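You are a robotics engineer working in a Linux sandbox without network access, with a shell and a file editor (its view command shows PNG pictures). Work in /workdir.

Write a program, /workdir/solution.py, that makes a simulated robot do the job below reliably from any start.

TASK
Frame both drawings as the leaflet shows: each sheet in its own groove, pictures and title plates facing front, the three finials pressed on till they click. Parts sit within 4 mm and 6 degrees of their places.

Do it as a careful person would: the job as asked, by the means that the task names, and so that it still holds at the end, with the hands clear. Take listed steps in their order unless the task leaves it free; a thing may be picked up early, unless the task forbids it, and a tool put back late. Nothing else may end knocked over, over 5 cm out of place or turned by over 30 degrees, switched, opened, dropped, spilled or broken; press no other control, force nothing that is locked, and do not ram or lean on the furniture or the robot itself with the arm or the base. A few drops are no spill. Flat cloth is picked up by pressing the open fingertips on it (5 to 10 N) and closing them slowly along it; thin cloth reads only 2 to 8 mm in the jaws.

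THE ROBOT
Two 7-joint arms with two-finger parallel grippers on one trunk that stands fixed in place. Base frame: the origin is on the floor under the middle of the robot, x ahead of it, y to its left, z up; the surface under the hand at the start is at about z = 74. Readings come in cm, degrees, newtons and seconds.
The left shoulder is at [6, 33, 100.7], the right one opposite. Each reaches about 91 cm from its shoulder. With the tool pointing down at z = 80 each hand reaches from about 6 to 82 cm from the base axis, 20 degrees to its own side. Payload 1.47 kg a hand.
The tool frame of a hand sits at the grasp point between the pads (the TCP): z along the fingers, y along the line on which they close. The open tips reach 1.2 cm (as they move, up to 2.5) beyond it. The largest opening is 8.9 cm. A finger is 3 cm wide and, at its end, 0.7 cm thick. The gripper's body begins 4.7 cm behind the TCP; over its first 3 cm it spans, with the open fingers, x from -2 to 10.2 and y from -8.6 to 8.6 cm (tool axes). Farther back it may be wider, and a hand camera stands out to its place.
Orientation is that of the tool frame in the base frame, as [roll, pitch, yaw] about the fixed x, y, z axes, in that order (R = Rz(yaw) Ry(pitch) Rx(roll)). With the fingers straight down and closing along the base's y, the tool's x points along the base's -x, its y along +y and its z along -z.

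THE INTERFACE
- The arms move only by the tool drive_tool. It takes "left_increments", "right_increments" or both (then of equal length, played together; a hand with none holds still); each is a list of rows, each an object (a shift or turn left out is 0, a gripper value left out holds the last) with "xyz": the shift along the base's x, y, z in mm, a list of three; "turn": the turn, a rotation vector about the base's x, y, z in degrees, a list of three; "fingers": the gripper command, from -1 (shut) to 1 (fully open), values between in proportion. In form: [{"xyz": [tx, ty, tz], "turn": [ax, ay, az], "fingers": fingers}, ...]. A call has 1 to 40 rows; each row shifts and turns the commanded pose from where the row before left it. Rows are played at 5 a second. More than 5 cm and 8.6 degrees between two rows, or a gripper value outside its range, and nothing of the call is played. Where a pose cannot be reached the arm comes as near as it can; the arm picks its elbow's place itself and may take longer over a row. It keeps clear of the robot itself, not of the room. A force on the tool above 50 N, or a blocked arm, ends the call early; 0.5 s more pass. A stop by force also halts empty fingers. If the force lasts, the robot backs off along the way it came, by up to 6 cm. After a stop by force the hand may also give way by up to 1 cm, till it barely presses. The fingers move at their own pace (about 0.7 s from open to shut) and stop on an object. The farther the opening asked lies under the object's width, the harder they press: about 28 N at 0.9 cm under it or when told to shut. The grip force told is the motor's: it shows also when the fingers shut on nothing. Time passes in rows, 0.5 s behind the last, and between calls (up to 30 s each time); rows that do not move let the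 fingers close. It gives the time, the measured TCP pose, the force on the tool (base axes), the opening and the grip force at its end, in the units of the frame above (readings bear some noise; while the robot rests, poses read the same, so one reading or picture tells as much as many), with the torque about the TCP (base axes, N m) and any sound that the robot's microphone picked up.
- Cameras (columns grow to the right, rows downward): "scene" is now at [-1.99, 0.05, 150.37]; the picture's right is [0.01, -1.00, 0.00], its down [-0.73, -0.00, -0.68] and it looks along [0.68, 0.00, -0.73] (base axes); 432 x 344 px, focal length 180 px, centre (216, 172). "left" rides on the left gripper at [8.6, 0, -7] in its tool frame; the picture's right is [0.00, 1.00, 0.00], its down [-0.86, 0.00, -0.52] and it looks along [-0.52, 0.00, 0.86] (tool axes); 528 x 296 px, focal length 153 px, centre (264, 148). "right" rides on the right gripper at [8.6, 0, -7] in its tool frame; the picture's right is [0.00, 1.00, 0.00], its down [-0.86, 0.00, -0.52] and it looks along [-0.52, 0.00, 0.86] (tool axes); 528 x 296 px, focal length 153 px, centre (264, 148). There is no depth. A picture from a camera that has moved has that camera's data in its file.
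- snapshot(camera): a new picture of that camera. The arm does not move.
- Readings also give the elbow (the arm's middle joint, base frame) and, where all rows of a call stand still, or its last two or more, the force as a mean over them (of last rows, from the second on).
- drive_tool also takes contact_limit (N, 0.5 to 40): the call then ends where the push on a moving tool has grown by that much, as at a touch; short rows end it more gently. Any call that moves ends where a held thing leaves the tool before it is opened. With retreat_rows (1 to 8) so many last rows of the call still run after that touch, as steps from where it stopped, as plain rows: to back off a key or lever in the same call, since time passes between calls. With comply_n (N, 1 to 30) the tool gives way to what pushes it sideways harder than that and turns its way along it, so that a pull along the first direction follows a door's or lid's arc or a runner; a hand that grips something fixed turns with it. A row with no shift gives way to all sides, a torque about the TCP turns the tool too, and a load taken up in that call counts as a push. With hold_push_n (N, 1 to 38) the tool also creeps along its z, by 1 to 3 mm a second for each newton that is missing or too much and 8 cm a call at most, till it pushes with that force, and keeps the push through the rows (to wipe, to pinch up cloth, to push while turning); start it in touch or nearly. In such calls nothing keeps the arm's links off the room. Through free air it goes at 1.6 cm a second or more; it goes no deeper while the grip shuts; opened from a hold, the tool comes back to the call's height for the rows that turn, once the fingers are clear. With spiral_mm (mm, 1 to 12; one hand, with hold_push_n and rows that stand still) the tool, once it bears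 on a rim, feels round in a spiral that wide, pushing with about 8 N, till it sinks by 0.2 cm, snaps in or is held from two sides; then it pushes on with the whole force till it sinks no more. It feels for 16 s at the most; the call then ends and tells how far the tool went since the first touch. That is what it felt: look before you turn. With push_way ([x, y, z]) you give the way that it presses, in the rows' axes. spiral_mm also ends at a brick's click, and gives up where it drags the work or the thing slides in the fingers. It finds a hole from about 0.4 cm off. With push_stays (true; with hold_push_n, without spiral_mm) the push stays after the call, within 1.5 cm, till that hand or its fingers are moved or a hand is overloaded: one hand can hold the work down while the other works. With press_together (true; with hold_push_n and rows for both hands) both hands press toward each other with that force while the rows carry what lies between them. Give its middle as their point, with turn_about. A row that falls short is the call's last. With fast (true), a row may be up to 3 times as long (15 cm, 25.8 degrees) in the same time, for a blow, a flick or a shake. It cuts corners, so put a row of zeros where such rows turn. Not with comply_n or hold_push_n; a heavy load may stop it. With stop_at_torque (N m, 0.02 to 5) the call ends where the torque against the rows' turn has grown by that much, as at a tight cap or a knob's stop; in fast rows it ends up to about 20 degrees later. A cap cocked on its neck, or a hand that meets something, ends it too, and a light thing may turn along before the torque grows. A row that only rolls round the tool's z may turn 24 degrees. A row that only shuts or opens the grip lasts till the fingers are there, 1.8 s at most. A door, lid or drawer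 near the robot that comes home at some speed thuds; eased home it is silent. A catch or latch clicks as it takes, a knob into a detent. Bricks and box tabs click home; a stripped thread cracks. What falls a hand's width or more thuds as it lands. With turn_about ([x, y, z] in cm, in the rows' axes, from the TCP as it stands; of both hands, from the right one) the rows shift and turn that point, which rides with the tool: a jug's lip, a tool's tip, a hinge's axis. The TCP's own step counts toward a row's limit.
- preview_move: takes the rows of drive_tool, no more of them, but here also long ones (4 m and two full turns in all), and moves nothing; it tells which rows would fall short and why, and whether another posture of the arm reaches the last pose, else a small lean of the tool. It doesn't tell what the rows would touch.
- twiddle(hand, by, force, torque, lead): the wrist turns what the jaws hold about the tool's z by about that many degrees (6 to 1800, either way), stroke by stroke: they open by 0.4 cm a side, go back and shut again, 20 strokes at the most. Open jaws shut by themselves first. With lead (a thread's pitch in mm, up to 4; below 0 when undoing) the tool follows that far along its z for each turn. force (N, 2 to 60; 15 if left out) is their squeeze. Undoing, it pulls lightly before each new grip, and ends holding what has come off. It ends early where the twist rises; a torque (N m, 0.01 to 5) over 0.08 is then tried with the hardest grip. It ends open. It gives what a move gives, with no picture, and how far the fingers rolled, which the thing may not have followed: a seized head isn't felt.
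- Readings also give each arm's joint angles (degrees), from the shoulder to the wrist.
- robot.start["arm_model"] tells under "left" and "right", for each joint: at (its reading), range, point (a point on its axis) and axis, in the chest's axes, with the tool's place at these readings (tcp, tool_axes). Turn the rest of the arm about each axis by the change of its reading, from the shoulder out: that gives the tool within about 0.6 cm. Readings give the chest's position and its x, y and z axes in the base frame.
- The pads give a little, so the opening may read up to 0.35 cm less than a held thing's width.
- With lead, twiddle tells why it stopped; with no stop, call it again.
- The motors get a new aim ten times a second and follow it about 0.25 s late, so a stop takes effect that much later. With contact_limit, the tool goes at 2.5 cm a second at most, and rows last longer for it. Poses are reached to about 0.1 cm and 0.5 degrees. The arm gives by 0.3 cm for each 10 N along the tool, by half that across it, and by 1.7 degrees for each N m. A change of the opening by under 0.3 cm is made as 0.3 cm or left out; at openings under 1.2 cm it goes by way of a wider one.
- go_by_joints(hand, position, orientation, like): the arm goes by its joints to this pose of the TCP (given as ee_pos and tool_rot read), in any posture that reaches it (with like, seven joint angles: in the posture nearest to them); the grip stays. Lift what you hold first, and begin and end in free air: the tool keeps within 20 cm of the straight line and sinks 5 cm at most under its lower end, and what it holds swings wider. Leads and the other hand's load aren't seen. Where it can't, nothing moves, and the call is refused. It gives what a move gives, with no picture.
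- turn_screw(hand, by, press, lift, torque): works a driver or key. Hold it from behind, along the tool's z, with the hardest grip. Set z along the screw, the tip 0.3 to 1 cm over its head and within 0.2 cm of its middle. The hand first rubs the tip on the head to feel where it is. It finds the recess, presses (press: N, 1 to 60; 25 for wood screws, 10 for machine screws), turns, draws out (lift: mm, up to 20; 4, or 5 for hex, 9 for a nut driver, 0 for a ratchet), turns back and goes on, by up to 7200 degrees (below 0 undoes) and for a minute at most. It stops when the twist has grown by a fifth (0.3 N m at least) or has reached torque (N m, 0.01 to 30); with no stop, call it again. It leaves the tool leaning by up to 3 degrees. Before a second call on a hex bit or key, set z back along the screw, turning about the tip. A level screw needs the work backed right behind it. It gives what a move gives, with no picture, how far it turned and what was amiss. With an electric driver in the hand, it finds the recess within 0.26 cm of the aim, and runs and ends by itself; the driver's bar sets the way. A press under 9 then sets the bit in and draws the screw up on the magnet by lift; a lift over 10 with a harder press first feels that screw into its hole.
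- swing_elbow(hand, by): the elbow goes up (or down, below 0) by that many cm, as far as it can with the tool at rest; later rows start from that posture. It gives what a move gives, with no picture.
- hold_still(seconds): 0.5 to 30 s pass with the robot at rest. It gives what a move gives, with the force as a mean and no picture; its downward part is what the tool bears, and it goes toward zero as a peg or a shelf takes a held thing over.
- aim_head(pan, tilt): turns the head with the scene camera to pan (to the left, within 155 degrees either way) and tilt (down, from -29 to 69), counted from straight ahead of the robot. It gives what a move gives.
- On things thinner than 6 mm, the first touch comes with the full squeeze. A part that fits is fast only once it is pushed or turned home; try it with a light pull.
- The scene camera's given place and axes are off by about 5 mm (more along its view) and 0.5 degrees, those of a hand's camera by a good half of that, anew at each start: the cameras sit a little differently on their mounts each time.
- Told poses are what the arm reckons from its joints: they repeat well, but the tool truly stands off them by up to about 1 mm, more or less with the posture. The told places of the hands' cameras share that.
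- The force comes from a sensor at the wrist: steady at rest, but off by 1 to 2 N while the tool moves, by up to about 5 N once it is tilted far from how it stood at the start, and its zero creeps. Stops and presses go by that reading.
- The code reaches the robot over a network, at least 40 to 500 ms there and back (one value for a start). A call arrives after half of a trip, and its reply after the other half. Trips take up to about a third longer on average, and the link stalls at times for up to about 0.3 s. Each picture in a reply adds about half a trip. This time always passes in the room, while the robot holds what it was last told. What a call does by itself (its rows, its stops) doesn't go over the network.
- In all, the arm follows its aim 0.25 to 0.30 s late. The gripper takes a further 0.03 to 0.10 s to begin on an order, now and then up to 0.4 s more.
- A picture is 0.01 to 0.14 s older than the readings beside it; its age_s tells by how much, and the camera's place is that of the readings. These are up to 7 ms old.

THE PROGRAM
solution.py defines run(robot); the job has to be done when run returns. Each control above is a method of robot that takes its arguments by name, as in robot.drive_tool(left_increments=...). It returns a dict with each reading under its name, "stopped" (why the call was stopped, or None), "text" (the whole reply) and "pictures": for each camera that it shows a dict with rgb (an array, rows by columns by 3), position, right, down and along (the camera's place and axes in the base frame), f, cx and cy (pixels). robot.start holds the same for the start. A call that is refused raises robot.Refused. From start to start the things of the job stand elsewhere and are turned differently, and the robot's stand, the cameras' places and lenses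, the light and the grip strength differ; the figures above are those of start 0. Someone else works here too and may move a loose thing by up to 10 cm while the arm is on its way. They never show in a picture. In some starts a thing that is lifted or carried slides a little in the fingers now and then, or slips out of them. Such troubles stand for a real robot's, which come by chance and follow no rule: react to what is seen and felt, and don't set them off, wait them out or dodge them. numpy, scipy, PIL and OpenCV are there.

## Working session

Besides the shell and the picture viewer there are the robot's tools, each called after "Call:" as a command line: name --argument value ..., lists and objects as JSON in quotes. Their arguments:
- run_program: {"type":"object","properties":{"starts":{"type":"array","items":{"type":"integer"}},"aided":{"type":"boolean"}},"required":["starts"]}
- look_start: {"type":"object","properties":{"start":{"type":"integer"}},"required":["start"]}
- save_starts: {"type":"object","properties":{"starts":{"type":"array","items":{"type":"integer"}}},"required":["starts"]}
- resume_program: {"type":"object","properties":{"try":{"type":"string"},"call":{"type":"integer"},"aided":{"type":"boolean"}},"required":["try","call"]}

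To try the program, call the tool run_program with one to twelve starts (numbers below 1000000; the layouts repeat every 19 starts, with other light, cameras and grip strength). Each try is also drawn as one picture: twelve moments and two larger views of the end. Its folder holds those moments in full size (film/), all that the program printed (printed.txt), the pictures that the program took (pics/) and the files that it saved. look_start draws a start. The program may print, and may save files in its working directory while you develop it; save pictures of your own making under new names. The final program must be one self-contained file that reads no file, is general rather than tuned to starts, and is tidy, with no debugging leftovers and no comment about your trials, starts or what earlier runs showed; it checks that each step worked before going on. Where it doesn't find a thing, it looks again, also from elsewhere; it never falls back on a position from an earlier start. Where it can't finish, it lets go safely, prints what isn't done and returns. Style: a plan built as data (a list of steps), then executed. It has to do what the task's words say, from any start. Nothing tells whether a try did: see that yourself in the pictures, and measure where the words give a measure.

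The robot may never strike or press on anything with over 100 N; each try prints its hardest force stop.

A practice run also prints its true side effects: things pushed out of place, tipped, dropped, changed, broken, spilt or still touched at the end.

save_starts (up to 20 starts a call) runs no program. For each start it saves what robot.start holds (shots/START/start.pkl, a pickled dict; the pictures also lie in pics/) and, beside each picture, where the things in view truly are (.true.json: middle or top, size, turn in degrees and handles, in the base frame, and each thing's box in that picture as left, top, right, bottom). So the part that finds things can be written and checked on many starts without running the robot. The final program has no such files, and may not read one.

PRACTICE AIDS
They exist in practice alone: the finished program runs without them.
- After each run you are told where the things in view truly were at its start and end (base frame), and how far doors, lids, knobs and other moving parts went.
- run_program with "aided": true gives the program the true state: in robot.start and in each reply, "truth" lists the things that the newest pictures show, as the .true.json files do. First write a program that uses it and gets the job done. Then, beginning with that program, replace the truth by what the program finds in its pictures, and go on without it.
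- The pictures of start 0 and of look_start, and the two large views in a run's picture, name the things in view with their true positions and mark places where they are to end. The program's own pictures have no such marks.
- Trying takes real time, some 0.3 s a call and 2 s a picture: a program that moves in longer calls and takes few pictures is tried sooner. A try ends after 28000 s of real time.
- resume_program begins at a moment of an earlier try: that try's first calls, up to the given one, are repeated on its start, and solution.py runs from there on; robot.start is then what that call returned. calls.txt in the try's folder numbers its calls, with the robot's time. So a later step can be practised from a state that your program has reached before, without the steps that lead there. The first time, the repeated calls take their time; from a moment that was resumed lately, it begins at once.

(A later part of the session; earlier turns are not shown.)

Call:
run_program --starts '[2,8,1,5,7,12]' --aided true

```text
start 2: the program ran to its end; ended at 1046 s after 540 calls; force stops 0; side effects: none; picture: runs/026_start2/film.png
truly, at the start (base frame, cm): frame plinth middle [57.7, -1.2, 75.2], turned -174.0 degrees; end post middle [64.0, 29.0, 82.9], turned -90.0 degrees; middle post middle [64.0, 23.2, 82.9], turned -90.0 degrees; end post middle [64.0, -23.0, 82.9], turned 90.0 degrees; glazing pane middle [60.5, 39.0, 81.1], turned -90.0 degrees; window mount middle [55.8, 39.0, 81.2], turned -90.0 degrees; pot study middle [51.5, 39.0, 81.1], turned -90.0 degrees; backing board middle [65.0, 39.0, 81.1], turned -90.0 degrees; gold title plate middle [51.5, 29.0, 76.4], turned -90.0 degrees; glazing pane middle [60.5, -33.0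, 81.1], turned -90.0 degrees; window mount middle [55.8, -33.0, 81.2], turned -90.0 degrees; leaf study middle [51.5, -33.0, 81.1], turned -90.0 degrees; backing board middle [65.0, -33.0, 81.1], turned -90.0 degrees; silver title plate middle [51.5, -23.0, 76.4], turned -90.0 degrees; top rail middle [62.0, -17.1, 77.2], turned 0.0 degrees; finial middle [57.0, 29.0, 77.3], turned -90.0 degrees
truly, at the end (base frame, cm): frame plinth middle [48.1, 8.1, 75.2], turned -109.0 degrees; end post middle [56.3, 27.9, 77.5], turned 125.0 degrees; middle post middle [49.2, 7.3, 83.6], turned -109.0 degrees; end post middle [45.5, -3.9, 83.5], turned 71.0 degrees; glazing pane middle [68.8, 40.4, 75.9], turned -95.0 degrees; window mount middle [61.2, 12.3, 76.4], turned -81.0 degrees; pot study middle [50.9, 15.1, 82.7], turned 71.0 degrees; backing board middle [60.1, 7.7, 76.0], turned -98.0 degrees; gold title plate middle [51.7, 33.3, 76.4], turned -97.0 degrees; glazing pane middle [59.6, -33.1, 81.1], turned -91.0 degrees; window mount middle [48.4, -32.2, 75.9], turned -90.0 degrees; leaf study middle [41.6, -16.1, 75.1], turned -96.0 degrees; backing board middle [62.0, -33.1, 81.8], turned -91.0 degrees; silver title plate middle [36.0, -42.1, 75.4], turned -180.0 degrees; top rail middle [63.0, 1.6, 74.6], turned 78.0 degrees; finial middle [38.2, 31.9, 75.5], turned 23.0 degrees
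fit the left mount: the plinth is not where it was
fit the right mount: the right hand lost what it held
fit the right mount: the right mount cannot be taken as it lies
fit the right pane: the right pane could not be gripped
fit the right pane: the right pane could not be gripped
fit the right finial: the right rack is not where it was
fit the right finial: the right finial could not be gripped
fit the left finial: the left finial is not in its place
fit the left finial: the plinth is not where it was
fit the middle finial: the middle finial is not in its place
fit the middle finial: the middle finial could not be gripped
fit the left title plate: the right hand lost what it held
fit the left title plate: the left title plate cannot be taken as it lies
fit the right title plate: the plinth is not where it was
fit the right title plate: the right title plate does not go in
The frame is built.
calls 540 views 135 cpu 118

start 8: the program ran to its end; ended at 695 s after 397 calls; force stops 0; side effects: fr title1 on the floor; picture: runs/026_start8/film.png
truly, at the start (base frame, cm): frame plinth middle [68.9, -17.1, 75.2], turned -3.0 degrees; end post middle [74.0, 19.0, 82.9], turned -90.0 degrees; middle post middle [74.0, 13.2, 82.9], turned -90.0 degrees; end post middle [74.0, -33.0, 82.9], turned 90.0 degrees; glazing pane middle [70.5, 29.0, 81.1], turned -90.0 degrees; window mount middle [65.8, 29.0, 81.2], turned -90.0 degrees; pot study middle [61.5, 29.0, 81.1], turned -90.0 degrees; backing board middle [75.0, 29.0, 81.1], turned -90.0 degrees; gold title plate middle [61.5, 19.0, 76.4], turned -90.0 degrees; glazing pane middle [70.5, -43.0, 81.1], turned -90.0 degrees; window mount middle [65.8, -43.0, 81.2], turned -90.0 degrees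; leaf study middle [61.5, -43.0, 81.1], turned -90.0 degrees; backing board middle [75.0, -43.0, 81.1], turned -90.0 degrees; silver title plate middle [61.5, -33.0, 76.4], turned -90.0 degrees; top rail middle [72.0, -27.1, 77.2], turned 0.0 degrees; finial middle [67.0, 19.0, 77.3], turned -90.0 degrees
truly, at the end (base frame, cm): frame plinth middle [54.0, -6.9, 75.2], turned -89.0 degrees; end post middle [55.2, 5.3, 83.5], turned -89.0 degrees; middle post middle [55.4, -6.8, 83.5], turned -88.0 degrees; end post middle [55.6, -19.1, 83.5], turned 91.0 degrees; glazing pane middle [54.3, -0.7, 83.2], turned -89.0 degrees; window mount middle [55.0, -0.7, 83.2], turned -89.0 degrees; pot study middle [55.6, -0.7, 83.2], turned -89.0 degrees; backing board middle [56.2, -0.6, 83.2], turned -89.0 degrees; gold title plate middle [54.3, 9.7, 75.5], turned -102.0 degrees; glazing pane middle [54.6, -13.0, 83.2], turned -89.0 degrees; window mount middle [55.2, -12.9, 83.2], turned -89.0 degrees; leaf study middle [55.8, -13.0, 83.2], turned -89.0 degrees; backing board middle [56.4, -12.9, 83.2], turned -89.0 degrees; top rail middle [37.7, -2.9, 74.6], turned -66.0 degrees; finial middle [55.2, 5.4, 92.8], turned -134.0 degrees; finial middle [55.3, -6.8, 92.8], turned -164.0 degrees
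set the plinth ready: the plinth is not where it was
The frame is built.
calls 397 views 112 cpu 32

start 1: the program ran to its end; ended at 649 s after 368 calls; force stops 0; side effects: none; picture: runs/026_start1/film.png
truly, at the start (base frame, cm): frame plinth middle [64.6, -6.8, 75.2], turned -65.0 degrees; end post middle [64.0, 19.0, 82.9], turned -90.0 degrees; middle post middle [64.0, 13.2, 82.9], turned -90.0 degrees; end post middle [64.0, -33.0, 82.9], turned 90.0 degrees; glazing pane middle [60.5, 29.0, 81.1], turned -90.0 degrees; window mount middle [55.8, 29.0, 81.2], turned -90.0 degrees; pot study middle [51.5, 29.0, 81.1], turned -90.0 degrees; backing board middle [65.0, 29.0, 81.1], turned -90.0 degrees; gold title plate middle [51.5, 19.0, 76.4], turned -90.0 degrees; glazing pane middle [60.5, -43.0, 81.1], turned -90.0 degrees; window mount middle [55.8, -43.0, 81.2], turned -90.0 degrees; leaf study middle [51.5, -43.0, 81.1], turned -90.0 degrees; backing board middle [65.0, -43.0, 81.1], turned -90.0 degrees; silver title plate middle [51.5, -33.0, 76.4], turned -90.0 degrees; top rail middle [62.0, -27.1, 77.2], turned 0.0 degrees; finial middle [57.0, 19.0, 77.3], turned -90.0 degrees
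truly, at the end (base frame, cm): frame plinth middle [51.9, -7.0, 75.2], turned -88.0 degrees; end post middle [52.8, 5.2, 83.5], turned -86.0 degrees; middle post middle [53.3, -7.0, 83.5], turned -89.0 degrees; end post middle [53.8, -19.1, 83.5], turned 92.0 degrees; glazing pane middle [60.1, 28.9, 81.1], turned -90.0 degrees; window mount middle [45.5, 27.9, 75.7], turned -93.0 degrees; pot study middle [45.4, 23.8, 75.4], turned -176.0 degrees; backing board middle [54.0, -0.8, 83.2], turned -88.0 degrees; gold title plate middle [53.5, 19.0, 75.9], turned -103.0 degrees; glazing pane middle [52.6, -13.1, 83.2], turned -87.0 degrees; window mount middle [53.2, -13.1, 83.2], turned -88.0 degrees; leaf study middle [51.8, -43.0, 81.1], turned -90.0 degrees; backing board middle [64.1, -6.6, 74.1], turned 15.0 degrees; silver title plate middle [51.5, -33.0, 76.4], turned -90.0 degrees; top rail middle [53.3, -6.9, 90.6], turned -87.0 degrees; finial middle [52.7, 5.2, 92.8], turned -147.0 degrees
set the plinth ready: the plinth is not where it was
fit the left title plate: the left rack is not where it was
fit the right title plate: the right title plate cannot be taken as it lies
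The frame is built.
calls 368 views 109 cpu 35

start 5: the program ran to its end; ended at 750 s after 376 calls; force stops 0; side effects: none; picture: runs/026_start5/film.png
truly, at the start (base frame, cm): frame plinth middle [57.9, 0.1, 75.2], turned 167.0 degrees; end post middle [64.0, 24.0, 82.9], turned -90.0 degrees; middle post middle [64.0, 18.2, 82.9], turned -90.0 degrees; end post middle [62.8, -28.6, 82.9], turned 94.0 degrees; glazing pane middle [60.5, 34.0, 81.1], turned -90.0 degrees; window mount middle [55.8, 34.0, 81.2], turned -90.0 degrees; pot study middle [51.5, 34.0, 81.1], turned -90.0 degrees; backing board middle [65.0, 34.0, 81.1], turned -90.0 degrees; gold title plate middle [51.5, 24.0, 76.4], turned -90.0 degrees; glazing pane middle [60.1, -38.8, 81.1], turned -86.0 degrees; window mount middle [55.5, -39.2, 81.2], turned -86.0 degrees; leaf study middle [51.2, -39.5, 81.1], turned -86.0 degrees; backing board middle [64.6, -38.5, 81.1], turned -86.0 degrees; silver title plate middle [50.4, -29.6, 76.4], turned -86.0 degrees; top rail middle [60.4, -22.9, 77.2], turned 4.0 degrees; finial middle [57.0, 24.0, 77.3], turned -90.0 degrees
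truly, at the end (base frame, cm): frame plinth middle [51.4, -2.6, 75.2], turned -91.0 degrees; end post middle [53.0, 9.6, 83.5], turned -91.0 degrees; middle post middle [52.8, -2.6, 83.5], turned -90.0 degrees; end post middle [52.5, -14.8, 83.5], turned 89.0 degrees; glazing pane middle [51.9, 3.4, 83.2], turned -91.0 degrees; window mount middle [52.6, 3.5, 83.2], turned -91.0 degrees; pot study middle [53.2, 3.5, 83.2], turned -91.0 degrees; backing board middle [65.4, 36.3, 82.5], turned -90.0 degrees; gold title plate middle [51.4, 23.9, 76.4], turned -90.0 degrees; glazing pane middle [60.1, -38.8, 81.1], turned -86.0 degrees; window mount middle [52.3, -8.7, 83.2], turned -91.0 degrees; leaf study middle [53.0, -8.7, 83.2], turned -91.0 degrees; backing board middle [67.2, -46.8, 75.6], turned 175.0 degrees; silver title plate middle [48.2, -8.7, 76.8], turned -91.0 degrees; top rail middle [52.7, -2.6, 90.6], turned -91.0 degrees; finial middle [53.0, 9.6, 92.8], turned -121.0 degrees
The frame is built.
calls 376 views 105 cpu 30

start 7: the program ran to its end; ended at 788 s after 397 calls; force stops 0; side effects: none; picture: runs/026_start7/film.png
truly, at the start (base frame, cm): frame plinth middle [57.2, -3.0, 75.2], turned -26.0 degrees; end post middle [64.0, 24.0, 82.9], turned -90.0 degrees; middle post middle [64.0, 18.2, 82.9], turned -90.0 degrees; end post middle [63.3, -31.7, 82.9], turned 87.0 degrees; glazing pane middle [60.5, 34.0, 81.1], turned -90.0 degrees; window mount middle [55.8, 34.0, 81.2], turned -90.0 degrees; pot study middle [51.5, 34.0, 81.1], turned -90.0 degrees; backing board middle [65.0, 34.0, 81.1], turned -90.0 degrees; gold title plate middle [51.5, 24.0, 76.4], turned -90.0 degrees; glazing pane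 middle [59.3, -41.5, 81.1], turned -93.0 degrees; window mount middle [54.6, -41.2, 81.2], turned -93.0 degrees; leaf study middle [50.3, -41.0, 81.1], turned -93.0 degrees; backing board middle [63.8, -41.7, 81.1], turned -93.0 degrees; silver title plate middle [50.8, -31.0, 76.4], turned -93.0 degrees; top rail middle [61.6, -25.7, 77.2], turned -3.0 degrees; finial middle [57.0, 24.0, 77.3], turned -90.0 degrees
truly, at the end (base frame, cm): frame plinth middle [51.4, -3.6, 75.2], turned -89.0 degrees; end post middle [52.5, 8.7, 83.5], turned -89.0 degrees; middle post middle [52.8, -3.5, 83.5], turned -88.0 degrees; end post middle [53.1, -15.7, 83.5], turned 90.0 degrees; glazing pane middle [51.7, 2.4, 83.2], turned -89.0 degrees; window mount middle [52.3, 2.5, 83.2], turned -89.0 degrees; pot study middle [53.0, 2.5, 83.2], turned -88.0 degrees; gold title plate middle [47.5, 0.4, 77.8], turned -88.0 degrees; glazing pane middle [59.0, -41.5, 81.1], turned -93.0 degrees; window mount middle [52.7, -9.7, 83.2], turned -89.0 degrees; leaf study middle [53.3, -9.6, 83.2], turned -89.0 degrees; silver title plate middle [48.4, -9.7, 76.8], turned -88.0 degrees; top rail middle [52.8, -3.5, 90.6], turned -89.0 degrees; finial middle [52.5, 8.7, 92.8], turned -118.0 degrees; finial middle [52.8, -3.5, 92.8], turned -163.0 degrees; finial middle [53.1, -15.7, 92.8], turned -88.0 degrees
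fit the right pane: the right hand lost what it held
fit the right pane: the right pane cannot be taken as it lies
The frame is built.
calls 397 views 114 cpu 41

start 12: the program ran to its end; ended at 903 s after 430 calls; force stops 1, the hardest at 57 N; side effects: none; picture: runs/026_start12/film.png
truly, at the start (base frame, cm): frame plinth middle [59.9, 6.3, 75.2], turned 3.0 degrees; end post middle [64.0, 24.0, 82.9], turned -90.0 degrees; middle post middle [64.0, 18.2, 82.9], turned -90.0 degrees; end post middle [64.1, -30.1, 82.9], turned 91.0 degrees; glazing pane middle [60.5, 34.0, 81.1], turned -90.0 degrees; window mount middle [55.8, 34.0, 81.2], turned -90.0 degrees; pot study middle [51.5, 34.0, 81.1], turned -90.0 degrees; backing board middle [65.0, 34.0, 81.1], turned -90.0 degrees; gold title plate middle [51.5, 24.0, 76.4], turned -90.0 degrees; glazing pane middle [60.8, -40.2, 81.1], turned -89.0 degrees; window mount middle [56.1, -40.3, 81.2], turned -89.0 degrees; leaf study middle [51.8, -40.3, 81.1], turned -89.0 degrees; backing board middle [65.3, -40.1, 81.1], turned -89.0 degrees; silver title plate middle [51.6, -30.3, 76.4], turned -89.0 degrees; top rail middle [62.0, -24.2, 77.2], turned 1.0 degrees; finial middle [57.0, 24.0, 77.3], turned -90.0 degrees
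truly, at the end (base frame, cm): frame plinth middle [48.9, 1.0, 75.2], turned -88.0 degrees; end post middle [49.9, 13.3, 83.5], turned -88.0 degrees; middle post middle [50.3, 1.0, 83.5], turned -89.0 degrees; end post middle [50.6, -11.2, 83.5], turned 92.0 degrees; glazing pane middle [49.2, 7.1, 83.2], turned -88.0 degrees; window mount middle [49.8, 7.1, 83.2], turned -88.0 degrees; pot study middle [60.0, 22.5, 78.1], turned -88.0 degrees; backing board middle [51.0, 7.2, 83.2], turned -88.0 degrees; gold title plate middle [45.6, 7.0, 76.8], turned -89.0 degrees; glazing pane middle [60.5, -40.2, 81.1], turned -90.0 degrees; window mount middle [41.7, -30.9, 75.5], turned -101.0 degrees; leaf study middle [50.8, -5.2, 83.2], turned -89.0 degrees; backing board middle [63.1, -40.1, 82.0], turned -90.0 degrees; silver title plate middle [49.1, -30.3, 76.2], turned -112.0 degrees; top rail middle [41.3, -32.7, 74.6], turned 97.0 degrees; finial middle [50.0, 13.3, 92.8], turned -23.0 degrees
set the plinth ready: the plinth is not where it was
fit the right pane: the right pane could not be gripped
fit the right pane: the right pane could not be gripped
fit the top rail: the right rack is not where it was
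fit the top rail: the right hand fell short of [49. -3. 97.]
fit the right finial: the right hand fell short of [ 57. -30.  84.]
fit the right finial: the right finial is not where it was
fit the left finial: the left finial is not where it was
fit the middle finial: the middle finial is not where it was
fit the middle finial: the middle finial is not to be found
The frame is built.
calls 430 views 138 cpu 85
```

```bash
cd /workdir && ls && wc -l src/*.py && cat mk.sh && ls runs | tail -20
```

```text
dev0.py
devlog.py
dv.py
ed.py
geo.py
kin.py
lib0.py
mk.sh
mont.py
old
pics
py
res.py
runs
shots
solution.py
src
start0
sumlog.py
t
tmp
tools.py
  121 src/a_base.py
  192 src/b_arm.py
  221 src/c_shapes.py
  232 src/d_sight.py
   73 src/e_hunt.py
  112 src/f_parts.py
   68 src/g_shop.py
  180 src/h_motion.py
  254 src/i_find.py
  144 src/j_plinth.py
  276 src/k_fit.py
   79 src/z_plan.py
 1952 total
#!/bin/bash
# usage: mk.sh [extra.py ...]  -> solution.py (sources + logging)
cat src/[a-z]_*.py devlog.py "$@" > solution.py
021_start17
021_start19
021_start4
021_start6
021_start8
022_start16
023_start16
024_start16
025_start10
025_start11
025_start13
025_start14
025_start2
025_start8
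026_start1
026_start12
026_start2
026_start5
026_start7
026_start8
```

```bash
cd /workdir && cat src/a_base.py src/b_arm.py src/c_shapes.py
```

```text
"""Builds the standing double picture frame of the leaflet.

Lengths are in cm and angles in degrees; poses are 4 x 4 matrices in the base frame.
"""
import contextlib
import functools
import itertools
from collections import namedtuple

import cv2
import numpy as np
from scipy import sparse
from scipy.sparse.csgraph import dijkstra
from scipy.spatial import ConvexHull
from scipy.spatial.transform import Rotation

# ---------------------------------------------------------------------------- poses

X, Y, Z = np.eye(3)
SAME = np.eye(4)


class Trouble(Exception):
    """Something did not go as planned; the step at hand may be tried again."""


class Slipped(Trouble):
    """The thing in the hand is gone."""


class Blocked(Trouble):
    """Something stands in the way; other steps may clear it."""


def unit(v):
    v = np.asarray(v, float)
    return v / np.linalg.norm(v)


def pose(place=(0, 0, 0), axes=None):
    result = np.eye(4)
    result[:3, 3] = place
    if axes is not None:
        result[:3, :3] = axes
    return result


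def shift(x=0.0, y=0.0, z=0.0):
    return pose((x, y, z))


def spin(axis, degrees):
    return pose(axes=Rotation.from_rotvec(unit(axis) * degrees, degrees=True).as_matrix())


def inverse(a):
    return pose(-a[:3, :3].T @ a[:3, 3], a[:3, :3].T)


def apply(a, points):
    return np.asarray(points, float) @ a[:3, :3].T + a[:3, 3]


def moved(a, by):
    return pose(a[:3, 3] + by, a[:3, :3])


def at_height(a, z):
    return moved(a, Z * (z - a[2, 3]))


def levelled(a, z):
    """The pose that stands upright at a height, where and as turned as the given one."""
    return at_height(pose(a[:3, 3]) @ spin(Z, bearing(a[:3, 0])), z)


def twist(six):
    """The pose of a shift (three values) and a rotation vector in degrees (three more)."""
    return pose(six[:3], Rotation.from_rotvec(six[3:], degrees=True).as_matrix())


def untwist(a):
    return np.r_[a[:3, 3], Rotation.from_matrix(a[:3, :3]).as_rotvec(degrees=True)]


def between(a, b):
    """The shift and the turn, in base axes, that lead from pose a to pose b."""
    return b[:3, 3] - a[:3, 3], Rotation.from_matrix(b[:3, :3] @ a[:3, :3].T).as_rotvec(degrees=True)


def apart(a, b):
    return tuple(float(np.linalg.norm(part)) for part in between(a, b))


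def blend(a, b, share):
    way, turn = between(a, b)
    return pose(a[:3, 3] + share * way, Rotation.from_rotvec(share * turn, degrees=True).as_matrix() @ a[:3, :3])


def wrap(degrees):
    return (degrees + 180.0) % 360.0 - 180.0


def bearing(v):
    return float(np.degrees(np.arctan2(v[1], v[0])))


def heading(degrees):
    return np.array([np.cos(np.radians(degrees)), np.sin(np.radians(degrees)), 0.0])


def frame(place, z, x):
    """The pose at a place with this z axis and its x axis as near to x as can be."""
    z = unit(z)
    x = unit(x - z * np.dot(x, z))
    return pose(place, np.column_stack([x, np.cross(z, x), z]))


def pointing_down(place, camera_side, lean=0.0):
    """A tool pose with the camera toward a bearing and the fingers leaning that way too."""
    return frame(place, -Z, heading(camera_side)) @ spin(Y, lean)


# ---------------------------------------------------------------------------- arms

FULL_OPENING = 8.9
ROW_SHIFT, ROW_TURN, MOST_ROWS = 4.0, 8.0, 40
ARM_LENGTH, WRIST_BACK, WRIST_ASIDE = 63.6, 24.7, 7.6


def tip_reach(opening):
    """How far the fingertips stand beyond the TCP."""
    return float(np.interp(opening, [0, 1, 2, 3, 4, 6, 7.5, 8.9], [2.45, 2.52, 2.54, 2.5, 2.42, 2.13, 1.76, 1.24]))


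class Chain:
    """The joints of one arm, to tell beforehand what it reaches."""

    def __init__(self, start, side):
        model = start["arm_model"][side]
        chest = pose(start["chest position"], np.array(start["chest axes"]).T)
        self.rest = np.array(model["at"])
        self.low, self.high = (np.array(model["range"], float) + (2, -2)).T
        self.low[3] = 35.0
        self.points = apply(chest, model["point"])
        self.axes = np.array([unit(chest[:3, :3] @ axis) for axis in model["axis"]])
        axes = Rotation.from_matrix(np.array(model["tool_axes"]).T).as_matrix()
        self.tool = chest @ pose(model["tcp"], axes)

    def forward(self, joints):
        """The tool's pose, and a point and the direction of each joint's axis."""
        turns = Rotation.from_rotvec(self.axes * (joints - self.rest)[:, None], degrees=True).as_matrix()
        link, points, axes = np.eye(4), [], []
        for point, axis, turn in zip(self.points, self.axes, turns):
            points.append(apply(link, point))
            axes.append(link[:3, :3] @ axis)
            link = link @ pose(point - turn @ point, turn)
        return link @ self.tool, np.array(points), np.array(axes)

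    def solve(self, goal, joints):
        """Joint angles near the given ones that reach the goal well inside their ranges, or None."""
        joints = np.array(joints, float)
        for _ in range(40):
            tool, points, axes = self.forward(joints)
            way, turn = between(tool, goal)
            if np.linalg.norm(way) < 0.05 and np.linalg.norm(turn) < 0.2:
                return joints
            slope = np.vstack([np.radians(np.cross(axes, tool[:3, 3] - points)).T, 0.3 * axes.T])
            for _ in range(2):
                step = slope.T @ np.linalg.solve(slope @ slope.T + 2e-4 * np.eye(6), np.r_[way, 0.3 * turn])
                slope[:, ((joints <= self.low) & (step < 0)) | ((joints >= self.high) & (step > 0))] = 0
            joints = np.clip(joints + step * min(1.0, 25.0 / max(np.abs(step).max(), 1.0)), self.low, self.high)
        return None

    def follow(self, path, joints, leap=40):
        """The joint angles at the end of a path, or None where the arm does not go along it smoothly."""
        most_roll, least_wrist = max(75, abs(joints[2]) + 10), min(12, joints[5] - 5)
        for goal in path:
            before, joints = joints, self.solve(goal, joints)
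            if joints is None or np.abs(joints - before).max() > leap or abs(joints[2]) > most_roll or joints[5] < least_wrist:
                return None
        return joints

    def within_reach(self, goal):
        """The goal, with the tool leaning outward as far as the arm needs that."""
        for _ in range(20):
            arm = apply(goal, -WRIST_BACK * Z) - self.points[0]
            along = arm @ goal[:3, 2]
            if np.hypot(along, np.sqrt(arm @ arm - along ** 2) - WRIST_ASIDE) < ARM_LENGTH:
                break
            goal = pose(goal[:3, 3], (spin(np.cross(arm, Z), 1.5) @ goal)[:3, :3])
        return goal


def strain(joints):
    """How awkward a posture is."""
    _, _, roll, elbow, twirl, wrist, last = np.abs(joints)
    excess = np.array([roll - 30, elbow - 138, 50 - elbow, (twirl - 50) / 2, 30 - joints[5], wrist - 135, (last - 150) / 3])
    return 0.4 * excess.clip(0).sum()


def lean(tool):
    return float(np.degrees(np.arccos(np.clip(-tool[2, 2], -1, 1))))


def stations(start, *goals, pace=ROW_SHIFT, sweep=ROW_TURN):
    """Poses a row apart on straight lines through the goals."""
    path = []
    for goal in goals:
        way, turn = apart(start, goal)
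        count = max(1, int(np.ceil(way / pace - 1e-3)), int(np.ceil(turn / sweep - 1e-3)))
        path += [blend(start, goal, (i + 1) / count) for i in range(count)]
        start = goal
    return path


class Hand:
    """One arm with its gripper. It keeps count of the pose that it was last told."""

    def __init__(self, link, side):
        self.link, self.side = link, side
        self.sign = 1 if side == "left" else -1
        self.chain = Chain(link.robot.start, side)
        self.aim = self.pose
        self.park = pointing_down((34, 42 * self.sign, 110), 90 * self.sign)
        self.rest = self.chain.solve(self.park, (-18, -35, 0, 126, 0, 89, 72))

    def reading(self, name):
        return np.array(self.link.last[f"{self.side}_{name}"], float)

    @property
    def pose(self):
        return pose(self.reading("ee_pos"), Rotation.from_euler("xyz", self.reading("tool_rot"), degrees=True).as_matrix())

    @property
    def opening(self):
        return float(self.reading("opening"))

    @property
    def joints(self):
        return self.reading("joint angles")

    @property
    def force(self):
        return self.reading("contact_force")

    def drive(self, rows, **options):
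        reply = self.link.call("drive_tool", **{f"{self.side}_increments": rows}, **options)
        if reply["stopped"] and "left the tool" in reply["stopped"]:
            self.aim = self.pose
            raise Slipped(f"the {self.side} hand lost what it held")
        return reply["stopped"]

    def move(self, *goals, pace=ROW_SHIFT, opening=None, rest=0, **options):
        """Goes through the goals on straight lines; tells whether something stopped it."""
        path = [self.aim] + stations(self.aim, *goals, pace=pace, sweep=min(5 * pace, ROW_TURN))
        path += [path[-1]] * rest
        for first in range(0, len(path) - 1, MOST_ROWS):
            part = path[first:first + MOST_ROWS + 1]
            rows = [{"xyz": (10 * way).tolist(), "turn": turn.tolist()} for way, turn in map(between, part, part[1:])]
            if opening is not None:
                rows[0]["fingers"] = 2 * opening / FULL_OPENING - 1
            if self.drive(rows, **options):
                fine = [blend(a, b, share) for a, b in zip(part, part[1:]) for share in np.linspace(0, 1, 21)]
                self.aim = min(fine, key=lambda p: np.dot(apart(p, self.pose), (1.0, 0.05)))
                return True
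            self.aim = part[-1]
        return False

    def corrected(self, goal):
        """The pose to tell the hand so that it comes to the goal, given by how much it misses its aim now."""
        return goal @ inverse(self.pose) @ self.aim

    def nudge(self, by, **options):
        return self.move(moved(self.aim, by), **options)

    def fingers(self, opening):
        self.drive([{"fingers": 2 * opening / FULL_OPENING - 1}])

    def swing(self, joints):
        goal = self.chain.forward(np.array(joints, float))[0]
        self.link.call("go_by_joints", hand=self.side, position=goal[:3, 3].tolist(), like=list(map(float, joints)),
                       orientation=Rotation.from_matrix(goal[:3, :3]).as_euler("xyz", degrees=True).tolist())
        self.aim = goal

    def swing_home(self):
        """Goes to the park by the joints, which sets the posture anew. A twisted arm unwinds stretched out."""
        try:
            self.swing(self.rest)
        except Trouble:
            for joints in np.linspace(self.joints, self.rest, 3):
                self.swing((joints[0], 18, joints[2], 68, 0, 94, joints[6]))
            self.swing(self.rest)


class Link:
    """The robot with its last readings and the sounds heard since they were last asked for."""

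    def __init__(self, robot):
        self.robot, self.last, self.sounds = robot, robot.start, []

    def call(self, name, **arguments):
        try:
            self.last = getattr(self.robot, name)(**arguments)
        except self.robot.Refused as refusal:
            raise Trouble(f"{name} was refused: {refusal}") from refusal
        if self.last.get("heard"):
            self.sounds.append(str(self.last["heard"]))
        return self.last

    def heard(self, sound):
        sounds, self.sounds = self.sounds, []
        return any(sound in one for one in sounds)


# ---------------------------------------------------------------------------- shapes

Placed = namedtuple("Placed", "shape pose")


class Solid:
    """A convex lump. Each edge is a row of its two ends and the normals of its two faces."""

    def __init__(self, corners):
        self.corners = np.array(corners, float)
        hull = ConvexHull(self.corners)
        normals = hull.equations[:, :3]
        self.planes = np.unique(hull.equations.round(5), axis=0)
        self.low, self.high = self.corners.min(axis=0), self.corners.max(axis=0)
        self.edges = np.array([[*self.corners[np.delete(hull.simplices[face], k)], normals[face], normals[other]]
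                               for face, others in enumerate(hull.neighbors) for k, other in enumerate(others)
                               if face < other and normals[face] @ normals[other] < 0.9999])

    def distance(self, points):
        """Roughly how far points lie outside; below zero inside."""
        return (points @ self.planes[:, :3].T + self.planes[:, 3]).max(axis=-1)

    def hides(self, eye, points):
        """Which points lie behind or inside it, seen from the eye."""
        at_eye = self.planes[:, :3] @ eye + self.planes[:, 3] + 0.02
        at_point = points @ self.planes[:, :3].T + self.planes[:, 3] + 0.02
        with np.errstate(divide="ignore", invalid="ignore"):
            crossing = at_eye / (at_eye - at_point)
        enters = np.where(at_point < at_eye, crossing, 0.0).max(axis=1)
        leaves = np.where(at_point > at_eye, crossing, 1.0).min(axis=1)
        return (enters < leaves) & ~((at_eye > 0) & (at_point > 0)).any(axis=1)


def corners(xs, ys, zs):
    return np.array(list(itertools.product(xs, ys, zs)), float)


def box(width, depth, bottom, top, x=0.0, y=0.0):
    return Solid(corners((x - width / 2, x + width / 2), (y - depth / 2, y + depth / 2), (bottom, top)))


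def circle(x, y, z, radius, count=12):
    return np.array([(x, y, z) + radius * heading(360 * i / count) for i in range(count)])


def oblong(x, y, z, width, depth):
    return np.array([(x + i * width / 2, y + j * depth / 2, z) for i, j in ((-1, -1), (1, -1), (1, 1), (-1, 1))])


def turned(*rings):
    """A round solid about z, from rings given as (height, radius)."""
    return Solid(np.vstack([circle(0, 0, z, radius, 16) for z, radius in rings]))


class Shape:
    """Solids, each with the name of its colour, and the rims of the holes in their top faces."""

    def __init__(self, *pieces, holes=()):
        self.colours, self.solids = zip(*pieces)
        rims = [[a, b, Z, Z] for hole in holes for a, b in zip(hole, np.roll(hole, 1, axis=0))]
        self.edges = np.vstack([solid.edges for solid in self.solids] + [np.reshape(rims, (-1, 4, 3))])
        self.corners = np.vstack([solid.corners for solid in self.solids])
        self.low, self.high = self.corners.min(axis=0), self.corners.max(axis=0)
        self.middle = (self.low + self.high) / 2
        self.radius = np.linalg.norm(self.high - self.low) / 2

    def distance(self, points):
        return np.min([solid.distance(points) for solid in self.solids], axis=0)

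    def bulk(self):
        """For tests of clearance: sixteen corners of each solid, and the directions of all faces."""
        lumps = [solid if len(solid.corners) <= 16 else Solid(corners(*zip(solid.low, solid.high))) for solid in self.solids]
        normals = np.vstack([solid.planes[:, :3] for solid in lumps])
        normals = np.unique((normals * np.sign(normals @ (1, 0.01, 0.1))[:, None]).round(3), axis=0)
        return np.array([np.resize(solid.corners, (16, 3)) for solid in lumps]), normals

    def filling(self):
        """Points spread through the solids that have the shape's main colour."""
        points = np.random.default_rng(0).uniform(self.low, self.high, (600, 3))
        main = [solid.distance(points) for colour, solid in zip(self.colours, self.solids) if colour == self.colours[0]]
        return points[np.min(main, axis=0) < 0][:80]


TABLE = 74.0
POST_PITCH, POST_LINE, POST_HEIGHT, PIN_HEIGHT = 12.2, 1.4, 13.6, 2.1
SHEET_WIDTH, SHEET_HEIGHT, SHEET_THICKNESS, GROOVE_PITCH = 10.8, 13.5, 0.3, 0.62
PLATE_LINE, RAIL_THICKNESS = -3.1, 1.2

# Each shape has its origin where it bears on what carries it; its front is its -y side.
PLINTH = Shape(("walnut", box(29.0, 9.2, -2.25, 0)),
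               holes=[oblong(i * POST_PITCH, POST_LINE, 0, 1.3, 1.9) for i in (-1, 0, 1)]
               + [oblong(i * POST_PITCH / 2, PLATE_LINE, 0, 5.8, 0.45) for i in (-1, 1)])
POST = Shape(("walnut", box(2.2, 3.0, 0, POST_HEIGHT)), ("walnut", box(1.2, 1.8, -1.5, 0)),
             ("beech", turned((POST_HEIGHT, 0.4), (POST_HEIGHT + PIN_HEIGHT, 0.4))))
RAIL = Shape(("walnut", box(27.2, 3.2, 0, RAIL_THICKNESS)),
             holes=[circle(i * POST_PITCH, 0, RAIL_THICKNESS, 0.5) for i in (-1, 0, 1)])
FINIAL = Shape(("gold", turned((0, 0.84), (1.15, 0.84))),
               ("gold", turned((1.36, 0.55), (1.69, 0.84), (2.14, 0.95), (2.59, 0.84), (3.0, 0.4))))


def sheet(colour):
    return Shape((colour, box(SHEET_WIDTH, SHEET_THICKNESS, 0, SHEET_HEIGHT)))


def window_mount(border=1.5):
    inner = SHEET_WIDTH - 2 * border
    sides = [box(border, SHEET_THICKNESS, 0, SHEET_HEIGHT, x=i * (SHEET_WIDTH - border) / 2) for i in (-1, 1)]
    bars = [box(inner, SHEET_THICKNESS, z, z + border) for z in (0, SHEET_HEIGHT - border)]
    return Shape(*[("green", solid) for solid in sides + bars])


def title_plate(colour):
    return Shape((colour, box(5.6, 0.3, -1.0, 1.8)))


SHEET_SLOTS = {"drawing": -10.5, "mount": -6.0, "pane": -1.5, "backing": 3.0}


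def rack(sign):
    slots = [oblong(x, 6 * sign, 0, 0.4, 11.0) for x in SHEET_SLOTS.values()]
    return Shape(("beech", box(27.7, 24.9, -1.65, 0)), holes=slots)


@functools.cache
def gripper(opening):
    """The fingers, their links, the body and the camera, in the tool's frame."""
    half, tip = opening / 2, tip_reach(opening)
    solids = []
    for side in (-1, 1):
        solids += [Solid(corners((-1.5, 1.5), (side * half, side * (half + 0.7)), (tip - 3.7, tip))),
                   Solid(corners((-1.5, 1.5), (side * half, side * (half + 1.35)), (tip - 3.7, tip - 1.3))),
                   Solid(np.vstack([corners((-1.5, 1.5), (side * half, side * (half + 2.0)), (tip - 3.5,)),
                                    corners((-1.5, 1.5), (side * 0.3, side * (half / 2 + 5.9)), (-4.7, -6.0))]))]
    solids += [Solid(np.vstack([corners((-2.3, 2.3), (-4.5, 4.5), (-4.7,)), corners((-3.3, 3.3), (-5.2, 5.2), (-7, -14))])),
               box(2.5, 3.8, -14, -8.5, x=-4.25), box(3.0, 3.0, -10, -6.4, x=9.6), box(8.0, 3.0, -12, -9, x=6)]
    return Shape(*[("black", solid) for solid in solids])


@functools.cache
def limb(length):
    return Shape(("white", turned((-4, 6.0), (length + 4, 6.0))))


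def limbs(chain, joints):
    """The upper arm, the forearm and the wrist as placed shapes."""
    tool, points, _ = chain.forward(joints)
    ends = [points[0], points[3], points[4], apply(tool, -19 * Z)]
    return [Placed(limb(round(np.linalg.norm(b - a))), frame(a, b - a, X + Y + Z / 7)) for a, b in zip(ends, ends[1:])]


def screened(eye, points, things):
    """Which points lie behind these placed shapes, seen from the eye."""
    rays = points - eye
    rays /= np.linalg.norm(rays, axis=1, keepdims=True)
    result = np.zeros(len(points), bool)
    for shape, at in things:
        to_middle = apply(at, shape.middle) - eye
        near = np.flatnonzero(to_middle @ to_middle - (rays @ to_middle) ** 2 < shape.radius ** 2)
        if len(near):
            back = inverse(at)
            local_eye, local = apply(back, eye), apply(back, points[near])
            for colour, solid in zip(shape.colours, shape.solids):
                if colour != "glass" and solid.distance(local_eye) > 0:
                    result[near] |= solid.hides(local_eye, local)
    return result


class Obstacles:
    """Placed shapes, each solid taken as the box around it."""

    def __init__(self, things):
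        self.frames = np.array([at @ pose((s.low + s.high) / 2) for shape, at in things for s in shape.solids])
        self.halves = np.array([(s.high - s.low) / 2 for shape, _ in things for s in shape.solids])

    def gap(self, shape, at, most=4.0):
        """How far a shape at this pose keeps from all of them; below zero where it overlaps one."""
        local = inverse(at) @ self.frames
        outside = np.abs(np.einsum("mji,mj->mi", local[:, :3, :3], shape.middle - local[:, :3, 3])) - self.halves
        near = np.linalg.norm(outside.clip(0), axis=1) < shape.radius + most
        if not near.any():
            return most
        lumps, normals = shape.bulk
        sides, middles = local[near, :3, :3].transpose(0, 2, 1), local[near, :3, 3]
        crossed = np.cross(sides[:, :, None], np.eye(3)).reshape(-1, 9, 3) + 1e-6
        axes = np.concatenate([sides, crossed, np.broadcast_to(normals, (len(sides),) + normals.shape)], axis=1)
        axes = axes / np.linalg.norm(axes, axis=2, keepdims=True)
        extent = (np.abs(axes @ sides.transpose(0, 2, 1)) * self.halves[near, None]).sum(axis=2)
        spans = (lumps @ axes.reshape(-1, 3).T - np.einsum("maj,mj->ma", axes, middles).ravel())
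        apartness = np.maximum(spans.min(axis=1), -spans.max(axis=1)).reshape(-1, *extent.shape) - extent
        return min(most, float(apartness.max(axis=2).min()))


class Body:
    """A thing of the job. Its place is kept relative to what carries it: another body, a hand or nothing."""

    def __init__(self, name, shape, place=None, carrier=None):
        self.name, self.shape, self.place, self.carrier = name, shape, place, carrier
        self.complaints = 0

    @property
    def known(self):
        return self.place is not None and getattr(self.carrier, "known", True)

    @property
    def pose(self):
        return self.place if self.carrier is None else self.carrier.pose @ self.place

    @property
    def middle(self):
        return apply(self.pose, self.shape.middle)

    @property
    def placed(self):
        return Placed(self.shape, self.pose)

    def put(self, at, carrier=None):
        self.place, self.carrier = at if carrier is None else inverse(carrier.pose) @ at, carrier
```

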